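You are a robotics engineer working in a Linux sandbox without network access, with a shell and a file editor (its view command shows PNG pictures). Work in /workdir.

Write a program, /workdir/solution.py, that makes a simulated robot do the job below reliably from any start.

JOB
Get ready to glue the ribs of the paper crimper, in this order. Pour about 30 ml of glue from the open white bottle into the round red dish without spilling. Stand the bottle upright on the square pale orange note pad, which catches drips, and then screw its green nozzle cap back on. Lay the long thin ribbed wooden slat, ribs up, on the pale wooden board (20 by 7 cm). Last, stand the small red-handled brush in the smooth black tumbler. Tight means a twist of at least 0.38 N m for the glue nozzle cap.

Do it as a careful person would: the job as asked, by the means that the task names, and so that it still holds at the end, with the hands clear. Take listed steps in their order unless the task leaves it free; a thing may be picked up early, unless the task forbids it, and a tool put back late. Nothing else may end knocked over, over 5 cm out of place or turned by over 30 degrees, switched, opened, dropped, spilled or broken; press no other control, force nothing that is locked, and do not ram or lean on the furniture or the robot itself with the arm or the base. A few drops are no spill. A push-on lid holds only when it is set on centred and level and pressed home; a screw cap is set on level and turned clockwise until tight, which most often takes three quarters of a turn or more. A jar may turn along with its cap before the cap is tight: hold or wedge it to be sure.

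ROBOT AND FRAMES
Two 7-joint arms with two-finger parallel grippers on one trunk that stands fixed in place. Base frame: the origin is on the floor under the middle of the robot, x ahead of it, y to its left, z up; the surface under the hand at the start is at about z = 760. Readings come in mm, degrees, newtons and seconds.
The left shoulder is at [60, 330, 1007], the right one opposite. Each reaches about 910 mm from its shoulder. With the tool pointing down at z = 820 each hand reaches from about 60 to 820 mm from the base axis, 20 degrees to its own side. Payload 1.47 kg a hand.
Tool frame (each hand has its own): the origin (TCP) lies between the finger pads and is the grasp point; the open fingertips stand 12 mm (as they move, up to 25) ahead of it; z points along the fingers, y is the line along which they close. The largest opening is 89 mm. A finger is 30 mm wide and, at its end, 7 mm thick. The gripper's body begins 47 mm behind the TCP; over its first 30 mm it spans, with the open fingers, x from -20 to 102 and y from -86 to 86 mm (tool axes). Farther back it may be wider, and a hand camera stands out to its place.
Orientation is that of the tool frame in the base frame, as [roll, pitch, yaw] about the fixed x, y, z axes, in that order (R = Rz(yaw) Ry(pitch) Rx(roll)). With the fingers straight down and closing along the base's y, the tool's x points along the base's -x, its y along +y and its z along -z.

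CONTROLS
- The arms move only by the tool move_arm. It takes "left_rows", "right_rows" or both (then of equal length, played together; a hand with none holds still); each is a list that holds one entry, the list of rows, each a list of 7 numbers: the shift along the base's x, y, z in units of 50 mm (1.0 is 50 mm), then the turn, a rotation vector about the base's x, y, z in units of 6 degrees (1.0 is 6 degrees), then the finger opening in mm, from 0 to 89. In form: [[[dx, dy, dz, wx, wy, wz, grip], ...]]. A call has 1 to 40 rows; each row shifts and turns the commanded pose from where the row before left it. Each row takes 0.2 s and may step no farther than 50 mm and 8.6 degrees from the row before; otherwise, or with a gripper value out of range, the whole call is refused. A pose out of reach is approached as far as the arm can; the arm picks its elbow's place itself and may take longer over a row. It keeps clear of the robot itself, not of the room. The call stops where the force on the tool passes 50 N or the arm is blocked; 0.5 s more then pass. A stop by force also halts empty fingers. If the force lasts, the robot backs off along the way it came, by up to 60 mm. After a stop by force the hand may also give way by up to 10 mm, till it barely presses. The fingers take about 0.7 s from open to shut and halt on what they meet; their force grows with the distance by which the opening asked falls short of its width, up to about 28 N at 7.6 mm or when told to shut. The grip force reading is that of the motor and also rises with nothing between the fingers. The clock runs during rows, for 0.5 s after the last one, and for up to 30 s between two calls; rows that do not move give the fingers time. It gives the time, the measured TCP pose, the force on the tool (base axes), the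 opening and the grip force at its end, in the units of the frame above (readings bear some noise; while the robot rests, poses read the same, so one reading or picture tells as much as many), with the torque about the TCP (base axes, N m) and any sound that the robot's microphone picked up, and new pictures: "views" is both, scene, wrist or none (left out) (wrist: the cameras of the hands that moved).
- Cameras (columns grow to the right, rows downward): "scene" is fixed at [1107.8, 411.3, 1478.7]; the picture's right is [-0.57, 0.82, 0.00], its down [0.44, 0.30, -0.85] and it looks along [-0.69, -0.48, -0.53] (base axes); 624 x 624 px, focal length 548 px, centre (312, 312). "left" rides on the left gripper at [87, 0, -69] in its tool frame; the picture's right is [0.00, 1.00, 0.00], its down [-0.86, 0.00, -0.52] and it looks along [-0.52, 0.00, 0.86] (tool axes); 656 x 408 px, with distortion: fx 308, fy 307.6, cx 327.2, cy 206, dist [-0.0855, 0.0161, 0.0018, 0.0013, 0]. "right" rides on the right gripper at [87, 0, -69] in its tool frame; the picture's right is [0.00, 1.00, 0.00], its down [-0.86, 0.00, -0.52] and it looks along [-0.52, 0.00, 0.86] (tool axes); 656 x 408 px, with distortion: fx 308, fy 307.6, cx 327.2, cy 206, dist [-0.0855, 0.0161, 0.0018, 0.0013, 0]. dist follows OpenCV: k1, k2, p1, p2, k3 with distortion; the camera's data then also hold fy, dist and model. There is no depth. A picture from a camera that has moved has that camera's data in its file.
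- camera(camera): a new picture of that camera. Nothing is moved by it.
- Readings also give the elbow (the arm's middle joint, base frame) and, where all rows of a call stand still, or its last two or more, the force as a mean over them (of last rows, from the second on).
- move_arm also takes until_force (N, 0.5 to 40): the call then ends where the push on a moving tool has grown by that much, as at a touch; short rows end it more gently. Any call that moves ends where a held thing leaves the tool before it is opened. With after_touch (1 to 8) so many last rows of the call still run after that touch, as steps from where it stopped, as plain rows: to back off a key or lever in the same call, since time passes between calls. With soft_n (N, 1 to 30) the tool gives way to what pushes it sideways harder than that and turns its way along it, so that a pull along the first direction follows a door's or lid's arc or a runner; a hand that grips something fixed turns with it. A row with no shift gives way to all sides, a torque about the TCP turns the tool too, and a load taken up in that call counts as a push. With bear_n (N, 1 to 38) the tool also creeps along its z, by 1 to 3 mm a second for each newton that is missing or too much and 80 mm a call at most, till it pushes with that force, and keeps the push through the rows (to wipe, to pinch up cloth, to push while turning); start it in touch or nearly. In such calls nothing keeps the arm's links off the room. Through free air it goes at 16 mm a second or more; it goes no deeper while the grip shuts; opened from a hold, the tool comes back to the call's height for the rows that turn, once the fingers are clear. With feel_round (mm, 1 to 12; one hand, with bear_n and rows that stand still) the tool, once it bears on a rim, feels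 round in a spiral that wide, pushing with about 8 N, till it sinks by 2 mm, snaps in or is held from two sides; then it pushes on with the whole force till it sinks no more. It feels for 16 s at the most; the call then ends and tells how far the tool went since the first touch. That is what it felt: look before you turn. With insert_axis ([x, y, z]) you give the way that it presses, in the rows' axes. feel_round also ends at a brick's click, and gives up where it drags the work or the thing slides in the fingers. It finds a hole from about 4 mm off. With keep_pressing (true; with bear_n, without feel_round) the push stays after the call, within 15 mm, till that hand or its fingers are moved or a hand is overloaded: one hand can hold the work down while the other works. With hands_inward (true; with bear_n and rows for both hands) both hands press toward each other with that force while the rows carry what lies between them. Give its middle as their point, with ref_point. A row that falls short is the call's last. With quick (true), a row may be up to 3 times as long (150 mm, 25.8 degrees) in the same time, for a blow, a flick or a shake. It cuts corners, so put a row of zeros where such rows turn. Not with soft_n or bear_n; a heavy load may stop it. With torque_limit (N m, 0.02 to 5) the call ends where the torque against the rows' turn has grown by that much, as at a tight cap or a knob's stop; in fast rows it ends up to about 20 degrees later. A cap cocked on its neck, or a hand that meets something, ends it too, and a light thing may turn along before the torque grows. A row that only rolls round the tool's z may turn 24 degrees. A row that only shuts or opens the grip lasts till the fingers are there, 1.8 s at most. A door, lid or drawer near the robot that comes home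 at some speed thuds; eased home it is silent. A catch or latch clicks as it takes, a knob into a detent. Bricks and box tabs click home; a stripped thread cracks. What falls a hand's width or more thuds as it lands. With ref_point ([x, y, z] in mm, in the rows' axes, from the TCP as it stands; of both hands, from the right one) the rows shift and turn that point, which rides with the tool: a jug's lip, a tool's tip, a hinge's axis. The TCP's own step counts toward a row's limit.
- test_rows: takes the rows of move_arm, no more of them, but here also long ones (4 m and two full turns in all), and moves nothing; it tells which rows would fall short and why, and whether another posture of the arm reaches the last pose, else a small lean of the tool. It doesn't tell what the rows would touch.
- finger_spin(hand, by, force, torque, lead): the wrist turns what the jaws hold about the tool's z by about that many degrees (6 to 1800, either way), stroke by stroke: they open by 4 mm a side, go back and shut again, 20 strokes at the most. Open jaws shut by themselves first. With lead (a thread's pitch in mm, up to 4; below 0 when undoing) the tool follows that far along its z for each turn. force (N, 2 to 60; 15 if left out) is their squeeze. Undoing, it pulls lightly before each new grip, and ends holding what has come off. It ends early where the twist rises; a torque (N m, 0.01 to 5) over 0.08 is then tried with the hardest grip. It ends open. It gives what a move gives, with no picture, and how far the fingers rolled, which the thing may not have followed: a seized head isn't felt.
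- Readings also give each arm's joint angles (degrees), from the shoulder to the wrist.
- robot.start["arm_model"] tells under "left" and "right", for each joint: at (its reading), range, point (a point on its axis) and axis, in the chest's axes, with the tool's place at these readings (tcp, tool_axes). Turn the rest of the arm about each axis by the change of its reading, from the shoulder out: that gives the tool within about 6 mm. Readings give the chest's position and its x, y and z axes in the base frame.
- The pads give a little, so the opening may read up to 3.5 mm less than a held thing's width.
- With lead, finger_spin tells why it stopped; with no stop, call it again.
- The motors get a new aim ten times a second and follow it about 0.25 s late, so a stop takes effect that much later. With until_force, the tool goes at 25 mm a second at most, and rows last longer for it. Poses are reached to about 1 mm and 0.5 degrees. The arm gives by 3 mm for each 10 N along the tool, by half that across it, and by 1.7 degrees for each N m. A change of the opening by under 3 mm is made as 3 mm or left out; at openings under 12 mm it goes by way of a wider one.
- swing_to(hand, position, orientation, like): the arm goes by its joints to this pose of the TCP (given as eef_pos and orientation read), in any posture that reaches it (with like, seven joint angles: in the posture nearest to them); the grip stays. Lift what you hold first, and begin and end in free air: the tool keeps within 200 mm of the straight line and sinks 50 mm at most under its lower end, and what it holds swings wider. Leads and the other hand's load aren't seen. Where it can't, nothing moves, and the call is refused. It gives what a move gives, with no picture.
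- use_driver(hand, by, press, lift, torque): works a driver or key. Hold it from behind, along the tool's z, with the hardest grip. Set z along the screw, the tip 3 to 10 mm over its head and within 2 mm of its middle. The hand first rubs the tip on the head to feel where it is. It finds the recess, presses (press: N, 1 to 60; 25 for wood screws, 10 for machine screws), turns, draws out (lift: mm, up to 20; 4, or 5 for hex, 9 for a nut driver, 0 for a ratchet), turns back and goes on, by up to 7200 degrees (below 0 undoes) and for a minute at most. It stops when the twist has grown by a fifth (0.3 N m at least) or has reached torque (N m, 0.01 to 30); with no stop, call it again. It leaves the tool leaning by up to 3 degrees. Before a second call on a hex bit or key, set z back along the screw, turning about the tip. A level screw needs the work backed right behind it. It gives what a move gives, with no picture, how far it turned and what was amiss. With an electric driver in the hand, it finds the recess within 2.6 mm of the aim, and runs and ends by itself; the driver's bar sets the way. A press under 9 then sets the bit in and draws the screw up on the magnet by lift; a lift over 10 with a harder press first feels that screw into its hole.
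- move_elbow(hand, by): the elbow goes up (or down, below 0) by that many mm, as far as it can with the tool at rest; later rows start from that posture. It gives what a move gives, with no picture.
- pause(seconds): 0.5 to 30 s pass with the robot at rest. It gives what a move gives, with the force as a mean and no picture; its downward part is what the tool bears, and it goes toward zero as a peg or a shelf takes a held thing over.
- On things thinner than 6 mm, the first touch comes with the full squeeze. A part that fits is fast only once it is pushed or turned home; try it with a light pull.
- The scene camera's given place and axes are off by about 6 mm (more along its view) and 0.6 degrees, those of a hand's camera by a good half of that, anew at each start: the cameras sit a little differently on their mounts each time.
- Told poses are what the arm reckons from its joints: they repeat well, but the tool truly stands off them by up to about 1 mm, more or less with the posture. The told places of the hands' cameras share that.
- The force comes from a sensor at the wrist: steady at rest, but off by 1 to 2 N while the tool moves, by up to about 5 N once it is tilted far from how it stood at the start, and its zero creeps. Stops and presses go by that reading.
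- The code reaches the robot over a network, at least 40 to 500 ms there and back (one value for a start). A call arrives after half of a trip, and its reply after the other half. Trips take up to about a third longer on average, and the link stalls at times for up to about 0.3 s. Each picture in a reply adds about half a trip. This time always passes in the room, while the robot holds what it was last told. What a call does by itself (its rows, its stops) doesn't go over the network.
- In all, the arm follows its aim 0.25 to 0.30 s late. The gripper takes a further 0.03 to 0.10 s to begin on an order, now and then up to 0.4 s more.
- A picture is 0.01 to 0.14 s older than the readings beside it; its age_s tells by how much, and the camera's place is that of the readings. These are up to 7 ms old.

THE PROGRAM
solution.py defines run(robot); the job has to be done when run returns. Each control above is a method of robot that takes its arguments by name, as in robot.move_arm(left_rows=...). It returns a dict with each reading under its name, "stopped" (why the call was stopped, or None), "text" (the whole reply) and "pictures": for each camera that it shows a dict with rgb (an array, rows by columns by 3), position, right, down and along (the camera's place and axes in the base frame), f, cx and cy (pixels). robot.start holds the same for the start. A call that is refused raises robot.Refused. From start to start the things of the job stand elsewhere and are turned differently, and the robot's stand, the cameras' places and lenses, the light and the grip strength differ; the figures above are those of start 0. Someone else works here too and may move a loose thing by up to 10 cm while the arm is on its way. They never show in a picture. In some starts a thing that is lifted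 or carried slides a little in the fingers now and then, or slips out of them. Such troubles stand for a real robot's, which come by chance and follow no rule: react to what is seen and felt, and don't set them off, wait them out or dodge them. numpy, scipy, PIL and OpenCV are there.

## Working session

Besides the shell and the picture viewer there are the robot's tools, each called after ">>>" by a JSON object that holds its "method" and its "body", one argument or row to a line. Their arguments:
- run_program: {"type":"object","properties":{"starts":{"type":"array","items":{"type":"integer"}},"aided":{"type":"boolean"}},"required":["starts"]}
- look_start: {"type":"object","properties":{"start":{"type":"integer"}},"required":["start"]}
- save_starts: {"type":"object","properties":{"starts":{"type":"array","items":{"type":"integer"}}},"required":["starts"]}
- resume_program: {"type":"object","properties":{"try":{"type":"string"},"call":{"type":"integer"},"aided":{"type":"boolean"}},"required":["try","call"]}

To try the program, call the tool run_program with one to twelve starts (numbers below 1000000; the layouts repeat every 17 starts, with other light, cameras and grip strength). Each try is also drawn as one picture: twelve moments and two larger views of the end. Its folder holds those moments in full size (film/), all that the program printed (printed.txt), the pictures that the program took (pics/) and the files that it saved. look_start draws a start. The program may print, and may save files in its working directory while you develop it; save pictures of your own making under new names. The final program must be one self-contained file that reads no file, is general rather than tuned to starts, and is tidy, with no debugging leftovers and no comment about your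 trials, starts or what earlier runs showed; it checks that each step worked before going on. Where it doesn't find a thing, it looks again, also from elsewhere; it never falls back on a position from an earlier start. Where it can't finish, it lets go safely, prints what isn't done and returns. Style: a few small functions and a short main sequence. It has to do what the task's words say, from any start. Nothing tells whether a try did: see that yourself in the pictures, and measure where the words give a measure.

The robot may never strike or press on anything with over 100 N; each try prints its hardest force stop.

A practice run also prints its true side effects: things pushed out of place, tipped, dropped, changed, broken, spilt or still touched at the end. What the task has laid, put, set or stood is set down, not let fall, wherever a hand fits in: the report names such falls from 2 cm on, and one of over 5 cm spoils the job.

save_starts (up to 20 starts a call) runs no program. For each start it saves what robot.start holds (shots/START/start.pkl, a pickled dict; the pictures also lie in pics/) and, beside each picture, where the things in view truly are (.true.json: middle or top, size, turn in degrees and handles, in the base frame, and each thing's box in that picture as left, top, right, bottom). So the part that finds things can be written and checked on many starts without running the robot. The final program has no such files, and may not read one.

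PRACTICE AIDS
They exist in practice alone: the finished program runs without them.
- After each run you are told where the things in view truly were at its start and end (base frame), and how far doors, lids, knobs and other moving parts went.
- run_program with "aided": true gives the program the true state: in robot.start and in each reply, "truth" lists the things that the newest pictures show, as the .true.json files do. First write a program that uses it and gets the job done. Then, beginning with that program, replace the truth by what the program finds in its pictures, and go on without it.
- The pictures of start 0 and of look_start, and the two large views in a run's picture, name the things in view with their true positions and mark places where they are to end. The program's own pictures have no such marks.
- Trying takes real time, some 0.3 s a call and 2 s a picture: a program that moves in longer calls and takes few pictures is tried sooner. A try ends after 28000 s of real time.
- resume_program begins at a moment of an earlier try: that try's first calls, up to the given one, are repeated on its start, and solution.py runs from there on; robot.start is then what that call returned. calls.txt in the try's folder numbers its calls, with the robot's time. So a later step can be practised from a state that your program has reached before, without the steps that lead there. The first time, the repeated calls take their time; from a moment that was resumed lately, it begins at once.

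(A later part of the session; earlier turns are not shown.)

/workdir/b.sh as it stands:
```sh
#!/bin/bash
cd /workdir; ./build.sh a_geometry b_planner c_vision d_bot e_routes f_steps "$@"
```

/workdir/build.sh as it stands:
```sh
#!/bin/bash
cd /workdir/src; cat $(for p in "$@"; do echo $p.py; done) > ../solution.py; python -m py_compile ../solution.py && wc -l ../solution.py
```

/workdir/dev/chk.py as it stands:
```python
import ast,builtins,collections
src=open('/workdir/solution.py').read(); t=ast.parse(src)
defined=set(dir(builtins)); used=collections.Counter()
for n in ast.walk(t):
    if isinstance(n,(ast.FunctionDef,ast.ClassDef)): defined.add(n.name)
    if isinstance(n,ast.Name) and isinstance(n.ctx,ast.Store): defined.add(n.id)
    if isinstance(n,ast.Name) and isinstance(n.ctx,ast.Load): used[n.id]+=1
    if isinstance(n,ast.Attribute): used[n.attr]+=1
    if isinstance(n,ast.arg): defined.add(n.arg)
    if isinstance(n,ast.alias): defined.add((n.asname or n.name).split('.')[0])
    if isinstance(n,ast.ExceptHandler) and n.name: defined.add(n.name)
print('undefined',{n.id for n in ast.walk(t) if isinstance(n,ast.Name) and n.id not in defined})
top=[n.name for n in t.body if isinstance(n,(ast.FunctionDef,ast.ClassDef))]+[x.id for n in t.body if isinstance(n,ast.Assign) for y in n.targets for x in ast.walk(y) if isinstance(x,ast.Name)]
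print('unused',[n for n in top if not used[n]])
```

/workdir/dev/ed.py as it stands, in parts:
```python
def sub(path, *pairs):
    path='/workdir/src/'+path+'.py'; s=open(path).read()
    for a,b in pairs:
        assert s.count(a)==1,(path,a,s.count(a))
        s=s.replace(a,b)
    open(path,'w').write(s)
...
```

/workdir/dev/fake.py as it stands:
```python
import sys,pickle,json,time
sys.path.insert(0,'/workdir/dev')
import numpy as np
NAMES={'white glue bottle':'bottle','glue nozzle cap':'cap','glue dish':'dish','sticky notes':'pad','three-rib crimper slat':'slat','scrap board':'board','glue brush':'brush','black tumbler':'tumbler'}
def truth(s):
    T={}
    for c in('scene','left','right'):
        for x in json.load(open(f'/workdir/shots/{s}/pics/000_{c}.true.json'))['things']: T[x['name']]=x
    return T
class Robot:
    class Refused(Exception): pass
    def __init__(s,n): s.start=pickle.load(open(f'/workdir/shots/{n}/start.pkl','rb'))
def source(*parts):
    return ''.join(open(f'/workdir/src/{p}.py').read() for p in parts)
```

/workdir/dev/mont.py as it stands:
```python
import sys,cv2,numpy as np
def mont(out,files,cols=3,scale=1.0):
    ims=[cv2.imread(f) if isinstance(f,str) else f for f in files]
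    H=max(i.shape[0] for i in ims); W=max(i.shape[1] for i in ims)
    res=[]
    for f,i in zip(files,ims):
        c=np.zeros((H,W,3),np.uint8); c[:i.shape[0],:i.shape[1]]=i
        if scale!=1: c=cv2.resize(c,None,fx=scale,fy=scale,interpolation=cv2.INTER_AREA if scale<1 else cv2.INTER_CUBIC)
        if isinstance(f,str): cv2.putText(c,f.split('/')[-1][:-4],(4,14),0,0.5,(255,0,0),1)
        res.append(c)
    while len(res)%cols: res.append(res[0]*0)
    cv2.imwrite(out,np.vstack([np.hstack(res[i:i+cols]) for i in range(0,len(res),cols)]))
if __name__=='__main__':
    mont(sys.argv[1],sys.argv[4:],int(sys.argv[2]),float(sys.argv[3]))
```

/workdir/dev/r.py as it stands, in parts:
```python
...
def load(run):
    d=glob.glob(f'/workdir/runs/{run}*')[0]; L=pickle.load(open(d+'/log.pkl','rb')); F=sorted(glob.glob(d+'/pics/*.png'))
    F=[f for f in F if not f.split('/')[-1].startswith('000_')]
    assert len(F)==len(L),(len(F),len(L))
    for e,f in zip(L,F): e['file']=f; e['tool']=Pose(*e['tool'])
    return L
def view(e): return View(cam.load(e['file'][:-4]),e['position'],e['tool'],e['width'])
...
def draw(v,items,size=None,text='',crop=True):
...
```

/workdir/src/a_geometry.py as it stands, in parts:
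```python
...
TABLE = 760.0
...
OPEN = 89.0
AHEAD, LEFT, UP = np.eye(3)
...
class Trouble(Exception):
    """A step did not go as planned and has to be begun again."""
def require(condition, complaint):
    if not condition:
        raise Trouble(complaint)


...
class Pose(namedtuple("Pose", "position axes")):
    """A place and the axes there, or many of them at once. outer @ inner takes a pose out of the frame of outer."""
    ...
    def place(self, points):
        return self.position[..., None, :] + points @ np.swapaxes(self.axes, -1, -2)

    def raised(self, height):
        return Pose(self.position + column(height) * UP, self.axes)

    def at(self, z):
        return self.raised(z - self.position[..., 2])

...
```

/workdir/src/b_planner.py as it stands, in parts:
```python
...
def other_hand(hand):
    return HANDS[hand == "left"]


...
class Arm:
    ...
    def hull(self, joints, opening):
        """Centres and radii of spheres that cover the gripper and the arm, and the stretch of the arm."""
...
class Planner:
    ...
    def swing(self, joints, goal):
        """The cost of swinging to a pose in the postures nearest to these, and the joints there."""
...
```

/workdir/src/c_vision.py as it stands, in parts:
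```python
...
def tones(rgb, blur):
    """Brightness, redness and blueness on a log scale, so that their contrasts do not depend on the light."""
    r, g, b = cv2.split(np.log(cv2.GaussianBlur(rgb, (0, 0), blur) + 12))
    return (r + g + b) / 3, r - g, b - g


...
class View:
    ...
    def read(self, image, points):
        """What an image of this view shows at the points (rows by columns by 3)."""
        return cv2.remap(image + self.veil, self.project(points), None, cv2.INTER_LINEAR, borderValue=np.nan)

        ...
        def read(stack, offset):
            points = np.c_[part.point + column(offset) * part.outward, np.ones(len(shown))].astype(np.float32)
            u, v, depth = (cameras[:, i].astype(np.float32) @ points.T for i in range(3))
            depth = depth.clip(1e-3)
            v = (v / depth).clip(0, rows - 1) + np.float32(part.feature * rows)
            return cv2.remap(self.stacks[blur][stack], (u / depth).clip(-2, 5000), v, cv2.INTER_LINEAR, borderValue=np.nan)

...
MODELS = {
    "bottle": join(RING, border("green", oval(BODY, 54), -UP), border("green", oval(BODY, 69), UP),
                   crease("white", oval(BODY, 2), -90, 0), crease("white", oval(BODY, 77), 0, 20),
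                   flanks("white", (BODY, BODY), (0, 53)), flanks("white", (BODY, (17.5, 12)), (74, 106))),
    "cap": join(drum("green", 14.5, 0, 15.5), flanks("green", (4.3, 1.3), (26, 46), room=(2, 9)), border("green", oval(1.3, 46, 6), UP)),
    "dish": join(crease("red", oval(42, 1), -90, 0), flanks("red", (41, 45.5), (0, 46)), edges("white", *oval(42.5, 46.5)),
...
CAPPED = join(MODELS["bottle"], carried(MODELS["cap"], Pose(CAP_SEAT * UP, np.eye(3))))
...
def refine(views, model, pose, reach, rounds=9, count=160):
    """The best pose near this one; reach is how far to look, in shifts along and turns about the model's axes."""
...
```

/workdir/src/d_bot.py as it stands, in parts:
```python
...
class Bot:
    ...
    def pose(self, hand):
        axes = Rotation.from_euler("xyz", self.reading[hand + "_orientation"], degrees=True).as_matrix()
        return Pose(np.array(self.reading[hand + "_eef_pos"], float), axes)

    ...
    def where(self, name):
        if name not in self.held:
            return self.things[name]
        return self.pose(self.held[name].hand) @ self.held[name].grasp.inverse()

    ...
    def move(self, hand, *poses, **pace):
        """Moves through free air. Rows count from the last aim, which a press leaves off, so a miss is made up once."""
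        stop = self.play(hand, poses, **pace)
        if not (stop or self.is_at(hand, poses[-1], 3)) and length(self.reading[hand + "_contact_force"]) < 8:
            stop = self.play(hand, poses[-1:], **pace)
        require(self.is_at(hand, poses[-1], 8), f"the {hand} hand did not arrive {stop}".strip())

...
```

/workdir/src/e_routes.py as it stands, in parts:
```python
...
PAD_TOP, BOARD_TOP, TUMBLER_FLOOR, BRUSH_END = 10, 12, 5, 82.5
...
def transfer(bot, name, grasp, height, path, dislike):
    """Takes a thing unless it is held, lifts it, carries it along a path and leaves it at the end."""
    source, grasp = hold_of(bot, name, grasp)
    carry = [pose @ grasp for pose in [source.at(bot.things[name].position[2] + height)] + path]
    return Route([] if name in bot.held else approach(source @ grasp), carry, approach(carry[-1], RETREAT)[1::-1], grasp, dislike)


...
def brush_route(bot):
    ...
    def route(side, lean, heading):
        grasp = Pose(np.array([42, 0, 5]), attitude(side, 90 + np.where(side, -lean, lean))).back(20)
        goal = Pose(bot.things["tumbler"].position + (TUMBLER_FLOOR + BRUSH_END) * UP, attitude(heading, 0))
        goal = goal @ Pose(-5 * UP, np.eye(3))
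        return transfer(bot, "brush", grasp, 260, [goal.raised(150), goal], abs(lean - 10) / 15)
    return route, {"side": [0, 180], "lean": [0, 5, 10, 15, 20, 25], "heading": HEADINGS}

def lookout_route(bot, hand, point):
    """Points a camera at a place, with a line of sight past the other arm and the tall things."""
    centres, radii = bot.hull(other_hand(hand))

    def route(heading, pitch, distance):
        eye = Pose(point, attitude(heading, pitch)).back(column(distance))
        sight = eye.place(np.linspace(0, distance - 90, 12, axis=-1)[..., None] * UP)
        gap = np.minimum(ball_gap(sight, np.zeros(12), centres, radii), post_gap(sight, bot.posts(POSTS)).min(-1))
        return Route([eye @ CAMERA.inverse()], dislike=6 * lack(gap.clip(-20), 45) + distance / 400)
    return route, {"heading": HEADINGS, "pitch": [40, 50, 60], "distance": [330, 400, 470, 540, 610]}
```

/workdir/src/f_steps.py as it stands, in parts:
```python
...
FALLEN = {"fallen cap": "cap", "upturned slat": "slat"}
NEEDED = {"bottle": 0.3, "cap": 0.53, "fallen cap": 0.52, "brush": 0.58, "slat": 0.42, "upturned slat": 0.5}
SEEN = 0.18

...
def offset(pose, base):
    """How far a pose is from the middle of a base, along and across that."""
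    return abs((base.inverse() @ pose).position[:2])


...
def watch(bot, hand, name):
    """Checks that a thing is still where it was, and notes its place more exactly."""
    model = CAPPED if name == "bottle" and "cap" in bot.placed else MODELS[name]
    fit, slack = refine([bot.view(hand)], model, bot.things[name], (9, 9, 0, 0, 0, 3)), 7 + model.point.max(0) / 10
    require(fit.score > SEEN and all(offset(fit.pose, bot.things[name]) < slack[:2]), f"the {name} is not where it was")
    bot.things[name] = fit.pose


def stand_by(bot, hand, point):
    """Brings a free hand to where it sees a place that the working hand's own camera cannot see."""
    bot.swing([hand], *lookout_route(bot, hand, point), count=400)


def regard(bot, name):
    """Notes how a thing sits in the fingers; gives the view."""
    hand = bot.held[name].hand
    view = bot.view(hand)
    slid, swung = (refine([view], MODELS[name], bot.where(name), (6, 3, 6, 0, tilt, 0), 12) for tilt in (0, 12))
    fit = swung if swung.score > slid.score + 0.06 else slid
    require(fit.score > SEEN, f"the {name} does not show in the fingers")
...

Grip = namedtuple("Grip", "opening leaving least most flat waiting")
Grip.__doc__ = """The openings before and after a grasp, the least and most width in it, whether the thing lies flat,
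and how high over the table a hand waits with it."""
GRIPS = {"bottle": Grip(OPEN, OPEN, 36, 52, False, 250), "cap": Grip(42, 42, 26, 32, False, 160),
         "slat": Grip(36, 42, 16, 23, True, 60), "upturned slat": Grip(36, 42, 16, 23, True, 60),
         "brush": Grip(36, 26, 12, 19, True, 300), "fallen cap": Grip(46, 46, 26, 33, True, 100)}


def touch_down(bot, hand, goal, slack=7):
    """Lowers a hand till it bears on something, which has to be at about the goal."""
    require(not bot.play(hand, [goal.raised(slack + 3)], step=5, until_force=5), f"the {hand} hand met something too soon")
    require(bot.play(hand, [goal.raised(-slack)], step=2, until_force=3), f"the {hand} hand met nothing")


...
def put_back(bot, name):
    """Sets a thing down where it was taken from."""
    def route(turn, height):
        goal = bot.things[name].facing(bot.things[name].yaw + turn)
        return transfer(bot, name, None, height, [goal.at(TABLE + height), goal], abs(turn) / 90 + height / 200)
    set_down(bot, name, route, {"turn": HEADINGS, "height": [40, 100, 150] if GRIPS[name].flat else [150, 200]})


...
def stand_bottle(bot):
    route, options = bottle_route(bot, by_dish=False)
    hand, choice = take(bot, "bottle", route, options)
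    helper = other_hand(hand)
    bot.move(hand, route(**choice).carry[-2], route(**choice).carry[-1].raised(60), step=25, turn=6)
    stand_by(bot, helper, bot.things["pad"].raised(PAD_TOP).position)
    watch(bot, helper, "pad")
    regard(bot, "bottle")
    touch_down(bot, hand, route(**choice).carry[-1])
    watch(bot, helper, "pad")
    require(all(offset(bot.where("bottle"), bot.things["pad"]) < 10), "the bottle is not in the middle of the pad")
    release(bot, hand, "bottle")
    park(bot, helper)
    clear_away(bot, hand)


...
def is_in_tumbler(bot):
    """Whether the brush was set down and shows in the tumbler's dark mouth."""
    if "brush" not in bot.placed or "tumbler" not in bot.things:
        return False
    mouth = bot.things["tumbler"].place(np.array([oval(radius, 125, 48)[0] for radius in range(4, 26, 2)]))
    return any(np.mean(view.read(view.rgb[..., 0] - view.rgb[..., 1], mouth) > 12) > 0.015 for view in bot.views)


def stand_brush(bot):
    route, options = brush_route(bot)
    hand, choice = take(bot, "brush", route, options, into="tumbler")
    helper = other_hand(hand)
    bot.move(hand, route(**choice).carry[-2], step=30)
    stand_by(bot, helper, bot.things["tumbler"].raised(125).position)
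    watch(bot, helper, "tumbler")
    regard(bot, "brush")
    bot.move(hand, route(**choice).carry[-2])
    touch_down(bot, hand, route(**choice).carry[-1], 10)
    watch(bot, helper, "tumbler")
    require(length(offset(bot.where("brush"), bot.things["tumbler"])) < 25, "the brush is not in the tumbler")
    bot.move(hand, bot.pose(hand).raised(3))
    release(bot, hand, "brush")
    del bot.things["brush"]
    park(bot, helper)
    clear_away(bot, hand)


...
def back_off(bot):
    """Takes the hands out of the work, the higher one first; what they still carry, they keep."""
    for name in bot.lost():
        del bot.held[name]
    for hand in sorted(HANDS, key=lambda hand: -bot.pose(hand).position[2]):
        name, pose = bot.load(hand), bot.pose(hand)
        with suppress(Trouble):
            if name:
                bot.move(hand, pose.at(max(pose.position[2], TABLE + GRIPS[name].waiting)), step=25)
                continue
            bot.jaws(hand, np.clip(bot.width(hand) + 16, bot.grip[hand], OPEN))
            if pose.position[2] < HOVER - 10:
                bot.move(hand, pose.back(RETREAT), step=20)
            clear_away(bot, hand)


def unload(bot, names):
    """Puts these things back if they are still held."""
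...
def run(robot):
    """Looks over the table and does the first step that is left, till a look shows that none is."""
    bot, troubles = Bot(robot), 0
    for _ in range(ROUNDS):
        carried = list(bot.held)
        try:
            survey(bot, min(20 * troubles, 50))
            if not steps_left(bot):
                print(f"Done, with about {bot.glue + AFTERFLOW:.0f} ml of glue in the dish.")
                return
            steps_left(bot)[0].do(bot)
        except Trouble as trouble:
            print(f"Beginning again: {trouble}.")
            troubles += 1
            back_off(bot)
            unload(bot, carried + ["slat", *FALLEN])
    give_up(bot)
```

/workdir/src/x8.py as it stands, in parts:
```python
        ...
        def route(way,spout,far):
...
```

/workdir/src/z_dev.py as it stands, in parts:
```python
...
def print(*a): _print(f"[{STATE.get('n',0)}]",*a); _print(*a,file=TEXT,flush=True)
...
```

```bash
cd /workdir/dev; export OMP_NUM_THREADS=1 OPENBLAS_NUM_THREADS=1; cat > w12.py <<'E'
from r import *
ims=[]
for run,ns in (('029_start210',(186,190)),('037_start222',(114,118)),('033_start216',(32,36)),('037_start224',(102,106))):
    for e in load(run):
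        if e['n'] in ns and e['fits']:
            name,prior,fit,score,count=e['fits'][0]
            ims.append(draw(view(e),[(MODELS[name],fit)],330,f"{run[-3:]} {e['n']} {name} {score:.2f}"))
            v=view(e); T=tones(v.rgb,0.7); P=Pose(*fit).place(np.array([[[x,y,10] for x in (-33,33)] for y in (-33,33)]).reshape(-1,3))[None]; Q=Pose(*fit).place(np.array([[[x,y,0] for x in (-48,48)] for y in (-48,48)]).reshape(-1,3))[None]
            print(run,e['n'],[v.read(t,P)[0].round(2) for t in T],'|',[v.read(t,Q)[0].round(2) for t in T])
mont('/workdir/my/m.png',ims,4,1)
E
python w12.py
```

```text
029_start210 186 [array([5.21, 5.35, 5.18, 5.13], dtype=float32), array([ 0.1 , -0.  ,  0.15,  0.06], dtype=float32), array([-0.29, -0.15, -0.3 , -0.42], dtype=float32)] | [array([5.17, 5.43, 4.35, 5.12], dtype=float32), array([ 0.01, -0.09,  0.18,  0.06], dtype=float32), array([-0.59, -0.15, -0.34, -0.45], dtype=float32)]
029_start210 190 [array([5.09, 4.88, 5.08, 4.77], dtype=float32), array([0.16, 0.19, 0.06, 0.12], dtype=float32), array([-0.31, -0.35, -0.24, -0.58], dtype=float32)] | [array([5.07, 4.89, 3.18, 3.72], dtype=float32), array([0.02, 0.07, 0.05, 0.04], dtype=float32), array([-0.59, -0.83, -0.23, -0.48], dtype=float32)]
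037_start222 114 [array([4.67, 4.83, 4.87, 4.85], dtype=float32), array([0.24, 0.23, 0.22, 0.23], dtype=float32), array([-0.38, -0.41, -0.41, -0.42], dtype=float32)] | [array([5.03, 4.74, 4.86, 4.72], dtype=float32), array([0.04, 0.09, 0.16, 0.12], dtype=float32), array([-0.27, -0.83, -0.58, -0.9 ], dtype=float32)]
037_start222 118 [array([4.34, 4.78, 4.06, 4.96], dtype=float32), array([0.21, 0.25, 0.02, 0.23], dtype=float32), array([-0.34, -0.4 , -0.12, -0.41], dtype=float32)] | [array([4.98, 4.78, 4.12, 4.92], dtype=float32), array([0.04, 0.09, 0.  , 0.11], dtype=float32), array([-0.27, -0.86, -0.1 , -0.87], dtype=float32)]
033_start216 32 [array([4.85, 4.79, 4.76, 4.71], dtype=float32), array([0.25, 0.28, 0.27, 0.3 ], dtype=float32), array([-0.38, -0.41, -0.44, -0.45], dtype=float32)] | [array([3.16, 4.9 , 4.52, 4.61], dtype=float32), array([0.19, 0.15, 0.18, 0.16], dtype=float32), array([-0.39, -0.46, -0.62, -0.83], dtype=float32)]
033_start216 36 [array([5.08, 4.64, 5.03, 4.74], dtype=float32), array([0.07, 0.31, 0.05, 0.3 ], dtype=float32), array([-0.17, -0.44, -0.14, -0.45], dtype=float32)] | [array([5.04, 4.55, 5.01, 4.77], dtype=float32), array([0.07, 0.19, 0.07, 0.16], dtype=float32), array([-0.19, -0.92, -0.15, -0.82], dtype=float32)]
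037_start224 102 [array([5.21, 5.11, 5.  , 5.2 ], dtype=float32), array([0.25, 0.28, 0.3 , 0.26], dtype=float32), array([-0.41, -0.46, -0.47, -0.44], dtype=float32)] | [array([5.29, 5.04, 4.9 , 5.09], dtype=float32), array([0.11, 0.16, 0.17, 0.17], dtype=float32), array([-0.47, -0.74, -0.83, -0.82], dtype=float32)]
037_start224 106 [array([5.15, 5.14, 4.99, 4.87], dtype=float32), array([0.29, 0.18, 0.3 , 0.32], dtype=float32), array([-0.4 , -0.47, -0.45, -0.49], dtype=float32)] | [array([5.32, 5.02, 4.95, 4.87], dtype=float32), array([0.12, 0.17, 0.16, 0.18], dtype=float32), array([-0.45, -0.77, -0.82, -0.83], dtype=float32)]
```

View /workdir/my/m.png

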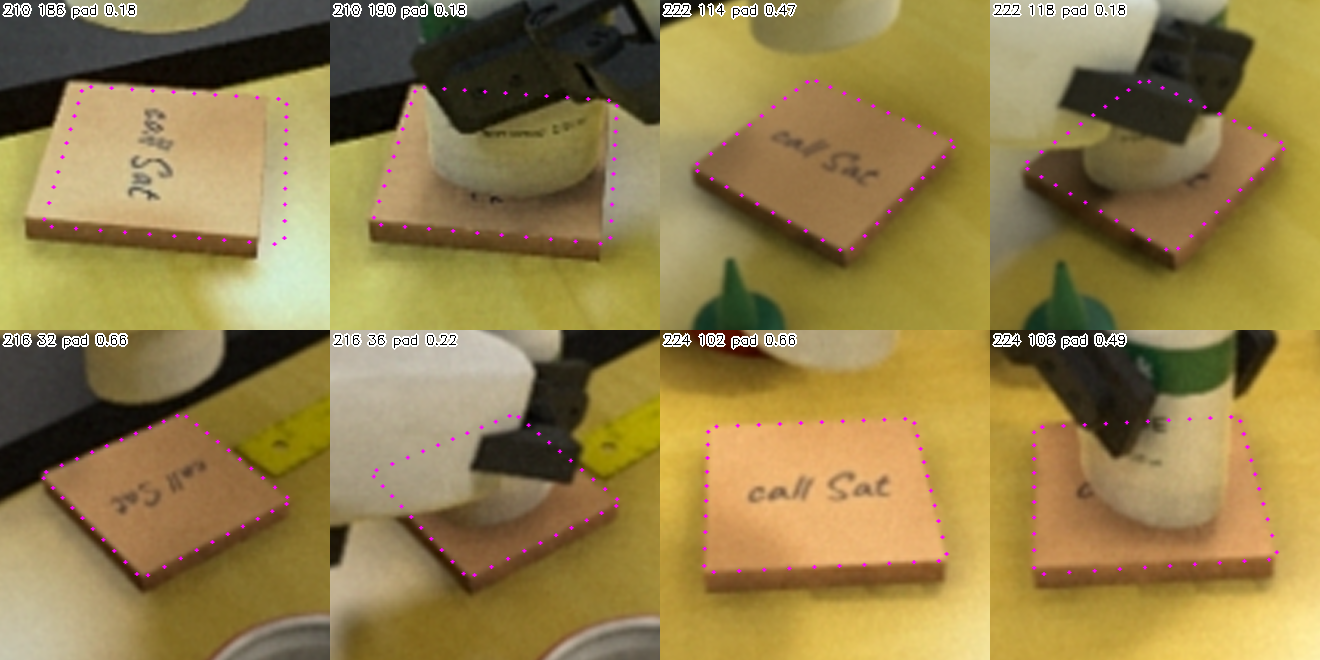

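```bash
cd /workdir/dev; cat ed.py; python - <<'E'
from ed import *
sub('e_routes',
('''def lookout_route(bot, hand, point):
    """Points a camera at a place, with a line of sight past the other arm and the tall things."""
    centres, radii = bot.hull(other_hand(hand))
''','''def lookout_route(bot, hand, point, drop):
    """Points a camera at a place, past the tall things and the other arm, also once that has come down by drop."""
    centres, radii = bot.hull(other_hand(hand))
    centres, radii = np.r_[centres, centres - drop * UP], np.r_[radii, radii]
'''),
('''        return transfer(bot, "brush", grasp, 260, [goal.raised(150), goal], abs(lean - 10) / 15)''',
 '''        return transfer(bot, "brush", grasp, 250, [goal.raised(160), goal], abs(lean - 10) / 15)'''))
sub('f_steps',
('SEEN = 0.18','SEEN = 0.15'),
('''    """Checks that a thing is still where it was, and notes its place more exactly."""
    model = CAPPED if name == "bottle" and "cap" in bot.placed else MODELS[name]
    fit, slack = refine([bot.view(hand)], model, bot.things[name], (9, 9, 0, 0, 0, 3)), 7 + model.point.max(0) / 10
    require(fit.score > SEEN and all(offset(fit.pose, bot.things[name]) < slack[:2]), f"the {name} is not where it was")
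    bot.things[name] = fit.pose


def stand_by(bot, hand, point):
    """Brings a free hand to where it sees a place that the working hand's own camera cannot see."""
    bot.swing([hand], *lookout_route(bot, hand, point), count=400)


def regard(bot, name):
    """Notes how a thing sits in the fingers; gives the view."""
    hand = bot.held[name].hand
    view = bot.view(hand)
    slid, swung = (refine([view], MODELS[name], bot.where(name), (6, 3, 6, 0, tilt, 0), 12) for tilt in (0, 12))
''','''    """Checks that a thing is still where it was, not shifted even along its length, and notes its place; gives the view."""
    model = CAPPED if name == "bottle" and "cap" in bot.placed else MODELS[name]
    view, size = bot.view(hand), model.point.max(0)[:2]
    fit, shifted = (refine([view], model, bot.things[name], (along, 9, 0, 0, 0, 3), count=240) for along in (9, size[0]))
    near = all(offset(fit.pose, bot.things[name]) < 7 + size / 10)
    require(near and fit.score > max(SEEN, shifted.score - 0.06), f"the {name} is not where it was")
    bot.things[name] = fit.pose
    return view


def stand_by(bot, hand, point, drop):
    """Brings a free hand to where it sees a place that the working hand's own camera cannot see."""
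    bot.swing([hand], *lookout_route(bot, hand, point, drop), count=400)


def regard(bot, name, *others):
    """Notes how a thing sits in the fingers, by that hand's view and any others; gives that view."""
    hand = bot.held[name].hand
    view = bot.view(hand)
    slid, swung = (refine([view, *others], MODELS[name], bot.where(name), (6, 3, 6, 0, tilt, 0), 12) for tilt in (0, 12))
'''),
('''Grip = namedtuple("Grip", "opening leaving least most flat waiting")
Grip.__doc__ = """The openings before and after a grasp, the least and most width in it, whether the thing lies flat,
and how high over the table a hand waits with it."""
GRIPS = {"bottle": Grip(OPEN, OPEN, 36, 52, False, 250), "cap": Grip(42, 42, 26, 32, False, 160),
         "slat": Grip(36, 42, 16, 23, True, 60), "upturned slat": Grip(36, 42, 16, 23, True, 60),
         "brush": Grip(36, 26, 12, 19, True, 300), "fallen cap": Grip(46, 46, 26, 33, True, 100)}
''','''Grip = namedtuple("Grip", "opening leaving least most flat clear")
Grip.__doc__ = """The openings before and after a grasp, the least and most width in it, whether the thing lies flat,
and how high over the table it is clear of the place where it is set down."""
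GRIPS = {"bottle": Grip(OPEN, OPEN, 36, 52, False, 150), "cap": Grip(42, 42, 26, 32, False, 155),
         "slat": Grip(36, 42, 16, 23, True, 40), "upturned slat": Grip(36, 42, 16, 23, True, 40),
         "brush": Grip(36, 26, 12, 19, True, 250), "fallen cap": Grip(46, 46, 26, 33, True, 60)}
'''),
('''"height": [40, 100, 150] if GRIPS[name].flat else [150, 200]})''','''"height": GRIPS[name].clear + np.array([0, 55, 110])})'''),
('''    stand_by(bot, helper, bot.things["pad"].raised(PAD_TOP).position)
    watch(bot, helper, "pad")
    regard(bot, "bottle")
''','''    stand_by(bot, helper, bot.things["pad"].raised(PAD_TOP).position, 60)
    regard(bot, "bottle", watch(bot, helper, "pad"))
'''),
('''    """Whether the brush was set down and shows in the tumbler's dark mouth."""
    if "brush" not in bot.placed or "tumbler" not in bot.things:
        return False
''','''    """Whether the brush has left its place on the table and shows in the tumbler's dark mouth."""
    if "brush" in bot.held or "brush" in bot.things.keys() - bot.placed or "tumbler" not in bot.things:
        return False
'''),
('''    stand_by(bot, helper, bot.things["tumbler"].raised(125).position)
    watch(bot, helper, "tumbler")
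    regard(bot, "brush")
    bot.move(hand, route(**choice).carry[-2])
    touch_down(bot, hand, route(**choice).carry[-1], 10)
''','''    stand_by(bot, helper, bot.things["tumbler"].raised(165).position, 100)
    regard(bot, "brush", watch(bot, helper, "tumbler"))
    bot.move(hand, route(**choice).carry[-2])
    touch_down(bot, hand, route(**choice).carry[-1].raised(6), 18)
'''),
('''                bot.move(hand, pose.at(max(pose.position[2], TABLE + GRIPS[name].waiting)), step=25)''',
 '''                bot.move(hand, pose.raised(max(0, TABLE + GRIPS[name].clear - bot.where(name).position[2])), step=25)'''),
('''unload(bot, carried + ["slat", *FALLEN])''','''unload(bot, carried + [name for name in GRIPS if GRIPS[name].flat])'''))
E
cd ..; ./b.sh z_dev; python dev/chk.py; grep -n "stand_by\|lookout" src/*.py
```

```text
def sub(path, *pairs):
    path='/workdir/src/'+path+'.py'; s=open(path).read()
    for a,b in pairs:
        assert s.count(a)==1,(path,a,s.count(a))
        s=s.replace(a,b)
    open(path,'w').write(s)
def cut(path,start,end,new):
    path='/workdir/src/'+path+'.py'; s=open(path).read()
    i=s.index(start); j=s.index(end,i) if end else len(s)
    open(path,'w').write(s[:i]+new+s[j:])
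1427 ../solution.py
undefined set()
unused []
src/e_routes.py:139:def lookout_route(bot, hand, point, drop):
src/f_steps.py:78:def stand_by(bot, hand, point, drop):
src/f_steps.py:80:    bot.swing([hand], *lookout_route(bot, hand, point, drop), count=400)
src/f_steps.py:239:    stand_by(bot, helper, bot.things["pad"].raised(PAD_TOP).position, 60)
src/f_steps.py:400:    stand_by(bot, helper, bot.things["tumbler"].raised(165).position, 100)
src/x8.py:18:            helper=other_hand(p.hand); stand_by(bot,helper,bot.things['dish'].position); bot.view(helper)
```

```bash
cd /workdir; cat src/x6.py; cat > src/x9.py <<'E'

STEPS=STEPS[4:]
_regard=regard
def regard(bot,name,*a):
    v=_regard(bot,name,*a)
    if not STATE.get('once'):
        STATE['once']=1; raise Trouble('test')
    return v
E
./b.sh z_dev x9
```

```text
STEPS=STEPS[3:]
1435 ../solution.py
```

>>> {"method": "run_program", "body": {
  "starts": [221,223,225,227],
  "aided": true
}}

```text
start 221: the program ran to its end; ended at 295 s after 130 calls; force stops 0; side effects: none; picture: runs/038_start221/film.png
truly, at the start (base frame, mm): white glue bottle middle [504.0, 28.0, 823.0], turned -41.0 degrees; glue dish middle [281.0, 25.0, 783.0], turned 44.0 degrees; sticky notes middle [420.0, 133.0, 765.0], turned 2.0 degrees; three-rib crimper slat middle [708.0, -301.0, 762.0], turned 87.0 degrees; scrap board middle [561.0, -150.0, 766.0], turned 101.0 degrees; glue brush middle [276.0, -163.0, 765.0], turned -72.0 degrees; black tumbler middle [413.0, 241.0, 823.0], turned 23.0 degrees; glue nozzle cap middle [410.0, -50.0, 783.0], turned 90.0 degrees; stapler arm middle [535.0, 272.0, 801.0], turned to -0.0 degrees (shut 0.0, open 9.0)
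truly, at the end (base frame, mm): white glue bottle middle [504.0, 28.0, 823.0], turned -41.0 degrees; glue dish middle [281.0, 25.0, 783.0], turned 44.0 degrees; sticky notes middle [420.0, 133.0, 765.0], turned 2.0 degrees; three-rib crimper slat middle [708.0, -301.0, 762.0], turned 87.0 degrees; scrap board middle [561.0, -150.0, 766.0], turned 101.0 degrees; glue brush middle [430.0, 249.0, 848.0], turned 8.0 degrees; black tumbler middle [413.0, 241.0, 823.0], turned 23.0 degrees; glue stick cap middle [430.0, 480.0, 842.0], turned 90.0 degrees; glue stick middle [430.0, 480.0, 804.0], turned 90.0 degrees; bone folder middle [340.0, 530.0, 763.0], turned 90.0 degrees; finished prop bag middle [500.0, -600.0, 783.0]; yardstick middle [270.0, 650.0, 761.0], turned 90.0 degrees; spring clamp arm middle [382.0, 699.0, 773.0], turned to -0.0 degrees (shut 0.0, open 36.0); spring clamp middle [413.0, 695.0, 773.0], turned 90.0 degrees; stapler arm middle [535.0, 272.0, 801.0], turned to -0.0 degrees (shut 0.0, open 9.0); stapler middle [535.0, 270.0, 776.0], turned 98.0 degrees
truly, parts that move: stapler arm turns from 0 (shut) to 9 (open) degrees: -0 at the start, -0 to -0 on the way, -0 at the end; binder clip handle turns from 0 (shut) to 42 (open) degrees: -0 at the start, -0 to -0 on the way, -0 at the end; binder clip handle turns from 0 (shut) to 42 (open) degrees: -0 at the start, -0 to -0 on the way, -0 at the end; left glasses arm turns from 0 (shut) to 72 (open) degrees: 0 at the start, 0 to 0 on the way, 0 at the end; spring clamp arm turns from 0 (shut) to 36 (open) degrees: -0 at the start, -0 to -0 on the way, -0 at the end; binder clip handle turns from 0 (shut) to 42 (open) degrees: -0 at the start, -0 to -0 on the way, -0 at the end
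[26] Beginning again: the brush is not where it was.
[69] Beginning again: test.
[77] Putting the brush back: the right hand met something too soon.
[130] Done, with about 2 ml of glue in the dish.

start 223: the program ran to its end; ended at 296 s after 147 calls; force stops 0; side effects: none; picture: runs/038_start223/film.png
truly, at the start (base frame, mm): white glue bottle middle [696.0, 71.0, 823.0], turned 165.0 degrees; glue dish middle [310.0, 55.0, 783.0], turned -45.0 degrees; sticky notes middle [356.0, -150.0, 765.0], turned -145.0 degrees; three-rib crimper slat middle [642.0, -54.0, 762.0], turned 169.0 degrees; scrap board middle [602.0, -236.0, 766.0], turned 78.0 degrees; glue brush middle [409.0, -345.0, 765.0], turned 140.0 degrees; black tumbler middle [510.0, 76.0, 823.0], turned 175.0 degrees; glue nozzle cap middle [460.0, -50.0, 783.0], turned 90.0 degrees; stapler arm middle [585.0, 272.0, 801.0], turned to -0.0 degrees (shut 0.0, open 9.0); stapler middle [585.0, 270.0, 776.0], turned 98.0 degrees
truly, at the end (base frame, mm): white glue bottle middle [696.0, 71.0, 823.0], turned 165.0 degrees; glue dish middle [310.0, 55.0, 783.0], turned -45.0 degrees; sticky notes middle [356.0, -150.0, 765.0], turned -145.0 degrees; three-rib crimper slat middle [642.0, -54.0, 762.0], turned 169.0 degrees; scrap board middle [602.0, -236.0, 766.0], turned 78.0 degrees; glue brush middle [509.0, 79.0, 849.0], turned -117.0 degrees; black tumbler middle [510.0, 76.0, 823.0], turned 175.0 degrees; glue stick cap middle [480.0, 480.0, 842.0], turned 90.0 degrees; glue stick middle [480.0, 480.0, 804.0], turned 90.0 degrees; bone folder middle [390.0, 530.0, 763.0], turned 90.0 degrees; yardstick middle [320.0, 650.0, 761.0], turned 90.0 degrees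; spring clamp arm middle [432.0, 699.0, 773.0], turned to -0.0 degrees (shut 0.0, open 36.0); finished prop bag middle [550.0, -600.0, 783.0]; spring clamp middle [463.0, 695.0, 773.0], turned 90.0 degrees
truly, parts that move: stapler arm turns from 0 (shut) to 9 (open) degrees: -0 at the start, -0 to -0 on the way, -0 at the end; binder clip handle turns from 0 (shut) to 42 (open) degrees: -0 at the start, -0 to -0 on the way, -0 at the end; binder clip handle turns from 0 (shut) to 42 (open) degrees: -0 at the start, -0 to -0 on the way, -0 at the end; spring clamp arm turns from 0 (shut) to 36 (open) degrees: -0 at the start, -0 to -0 on the way, -0 at the end; binder clip handle turns from 0 (shut) to 42 (open) degrees: -0 at the start, -0 to -0 on the way, -0 at the end
[35] Beginning again: test.
[75] Beginning again: the brush is not where it was.
[147] Done, with about 2 ml of glue in the dish.

start 225: the program ran to its end; ended at 225 s after 113 calls; force stops 0; side effects: none; picture: runs/038_start225/film.png
truly, at the start (base frame, mm): white glue bottle middle [524.0, 4.0, 823.0], turned -23.0 degrees; glue dish middle [346.0, 260.0, 783.0], turned -112.0 degrees; sticky notes middle [348.0, 133.0, 765.0], turned -125.0 degrees; three-rib crimper slat middle [641.0, -245.0, 762.0], turned -90.0 degrees; scrap board middle [508.0, -302.0, 766.0], turned 61.0 degrees; glue brush middle [323.0, -260.0, 765.0], turned 93.0 degrees; black tumbler middle [731.0, 127.0, 823.0], turned -14.0 degrees; stapler arm middle [535.0, 272.0, 801.0], turned to -0.0 degrees (shut 0.0, open 9.0); glue nozzle cap middle [410.0, -50.0, 783.0], turned 90.0 degrees; stapler middle [535.0, 270.0, 776.0], turned 98.0 degrees; glue stick cap middle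 [430.0, 480.0, 842.0], turned 90.0 degrees; eraser middle [640.0, 220.0, 766.0], turned 120.0 degrees
truly, at the end (base frame, mm): white glue bottle middle [524.0, 4.0, 823.0], turned -23.0 degrees; glue dish middle [346.0, 260.0, 783.0], turned -112.0 degrees; sticky notes middle [348.0, 133.0, 765.0], turned -125.0 degrees; three-rib crimper slat middle [641.0, -245.0, 762.0], turned -90.0 degrees; scrap board middle [508.0, -302.0, 766.0], turned 61.0 degrees; glue brush middle [734.0, 144.0, 847.0], turned 84.0 degrees; black tumbler middle [731.0, 127.0, 823.0], turned -14.0 degrees; glue stick cap middle [430.0, 480.0, 842.0], turned 90.0 degrees; glue stick middle [430.0, 480.0, 804.0], turned 90.0 degrees; bone folder middle [340.0, 530.0, 763.0], turned 90.0 degrees; finished prop bag middle [500.0, -600.0, 783.0]; yardstick middle [270.0, 650.0, 761.0], turned 90.0 degrees; spring clamp arm middle [382.0, 699.0, 773.0], turned to -0.0 degrees (shut 0.0, open 36.0); spring clamp middle [413.0, 695.0, 773.0], turned 90.0 degrees; stapler arm middle [535.0, 272.0, 801.0], turned to -0.0 degrees (shut 0.0, open 9.0); stapler middle [535.0, 270.0, 776.0], turned 98.0 degrees
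truly, parts that move: stapler arm turns from 0 (shut) to 9 (open) degrees: -0 at the start, -0 to -0 on the way, -0 at the end; binder clip handle turns from 0 (shut) to 42 (open) degrees: -0 at the start, -0 to -0 on the way, -0 at the end; binder clip handle turns from 0 (shut) to 42 (open) degrees: -0 at the start, -0 to -0 on the way, -0 at the end; left glasses arm turns from 0 (shut) to 72 (open) degrees: 0 at the start, 0 to 0 on the way, 0 at the end; spring clamp arm turns from 0 (shut) to 36 (open) degrees: -0 at the start, -0 to -0 on the way, -0 at the end; right glasses arm turns from 0 (shut) to 72 (open) degrees: 0 at the start, 0 to 0 on the way, 0 at the end; binder clip handle turns from 0 (shut) to 42 (open) degrees: -0 at the start, -0 to -0 on the way, -0 at the end
[35] Beginning again: test.
[113] Done, with about 2 ml of glue in the dish.

start 227: the program ran to its end; ended at 225 s after 113 calls; force stops 0; side effects: none; picture: runs/038_start227/film.png
truly, at the start (base frame, mm): white glue bottle middle [367.0, 136.0, 823.0], turned 113.0 degrees; glue dish middle [401.0, 401.0, 783.0], turned -158.0 degrees; sticky notes middle [257.0, -21.0, 765.0], turned -27.0 degrees; three-rib crimper slat middle [668.0, -90.0, 762.0], turned 84.0 degrees; scrap board middle [526.0, -296.0, 766.0], turned 118.0 degrees; glue brush middle [345.0, -223.0, 765.0], turned -119.0 degrees; black tumbler middle [556.0, 125.0, 823.0], turned 1.0 degrees; glue nozzle cap middle [410.0, 0.0, 783.0], turned 90.0 degrees; stapler arm middle [535.0, 322.0, 801.0], turned to -0.0 degrees (shut 0.0, open 9.0)
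truly, at the end (base frame, mm): white glue bottle middle [367.0, 136.0, 823.0], turned 113.0 degrees; glue dish middle [401.0, 401.0, 783.0], turned -158.0 degrees; sticky notes middle [257.0, -21.0, 765.0], turned -27.0 degrees; three-rib crimper slat middle [668.0, -90.0, 762.0], turned 84.0 degrees; scrap board middle [526.0, -296.0, 766.0], turned 118.0 degrees; glue brush middle [561.0, 143.0, 847.0], turned 64.0 degrees; black tumbler middle [556.0, 125.0, 823.0], turned 1.0 degrees; glue stick cap middle [430.0, 530.0, 842.0], turned 90.0 degrees; glue stick middle [430.0, 530.0, 804.0], turned 90.0 degrees; bone folder middle [340.0, 580.0, 763.0], turned 90.0 degrees; finished prop bag middle [500.0, -550.0, 783.0]; yardstick middle [270.0, 700.0, 761.0], turned 90.0 degrees; stapler arm middle [535.0, 322.0, 801.0], turned to -0.0 degrees (shut 0.0, open 9.0); spring clamp arm middle [382.0, 749.0, 773.0], turned to -0.0 degrees (shut 0.0, open 36.0); stapler middle [535.0, 320.0, 776.0], turned 98.0 degrees; spring clamp middle [412.0, 745.0, 773.0], turned 90.0 degrees
truly, parts that move: stapler arm turns from 0 (shut) to 9 (open) degrees: -0 at the start, -0 to -0 on the way, -0 at the end; binder clip handle turns from 0 (shut) to 42 (open) degrees: -0 at the start, -0 to -0 on the way, -0 at the end; binder clip handle turns from 0 (shut) to 42 (open) degrees: -0 at the start, -0 to -0 on the way, -0 at the end; spring clamp arm turns from 0 (shut) to 36 (open) degrees: -0 at the start, -0 to -0 on the way, -0 at the end; binder clip handle turns from 0 (shut) to 42 (open) degrees: -0 at the start, -0 to -0 on the way, -0 at the end
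[35] Beginning again: test.
[113] Done, with about 2 ml of glue in the dish.
```

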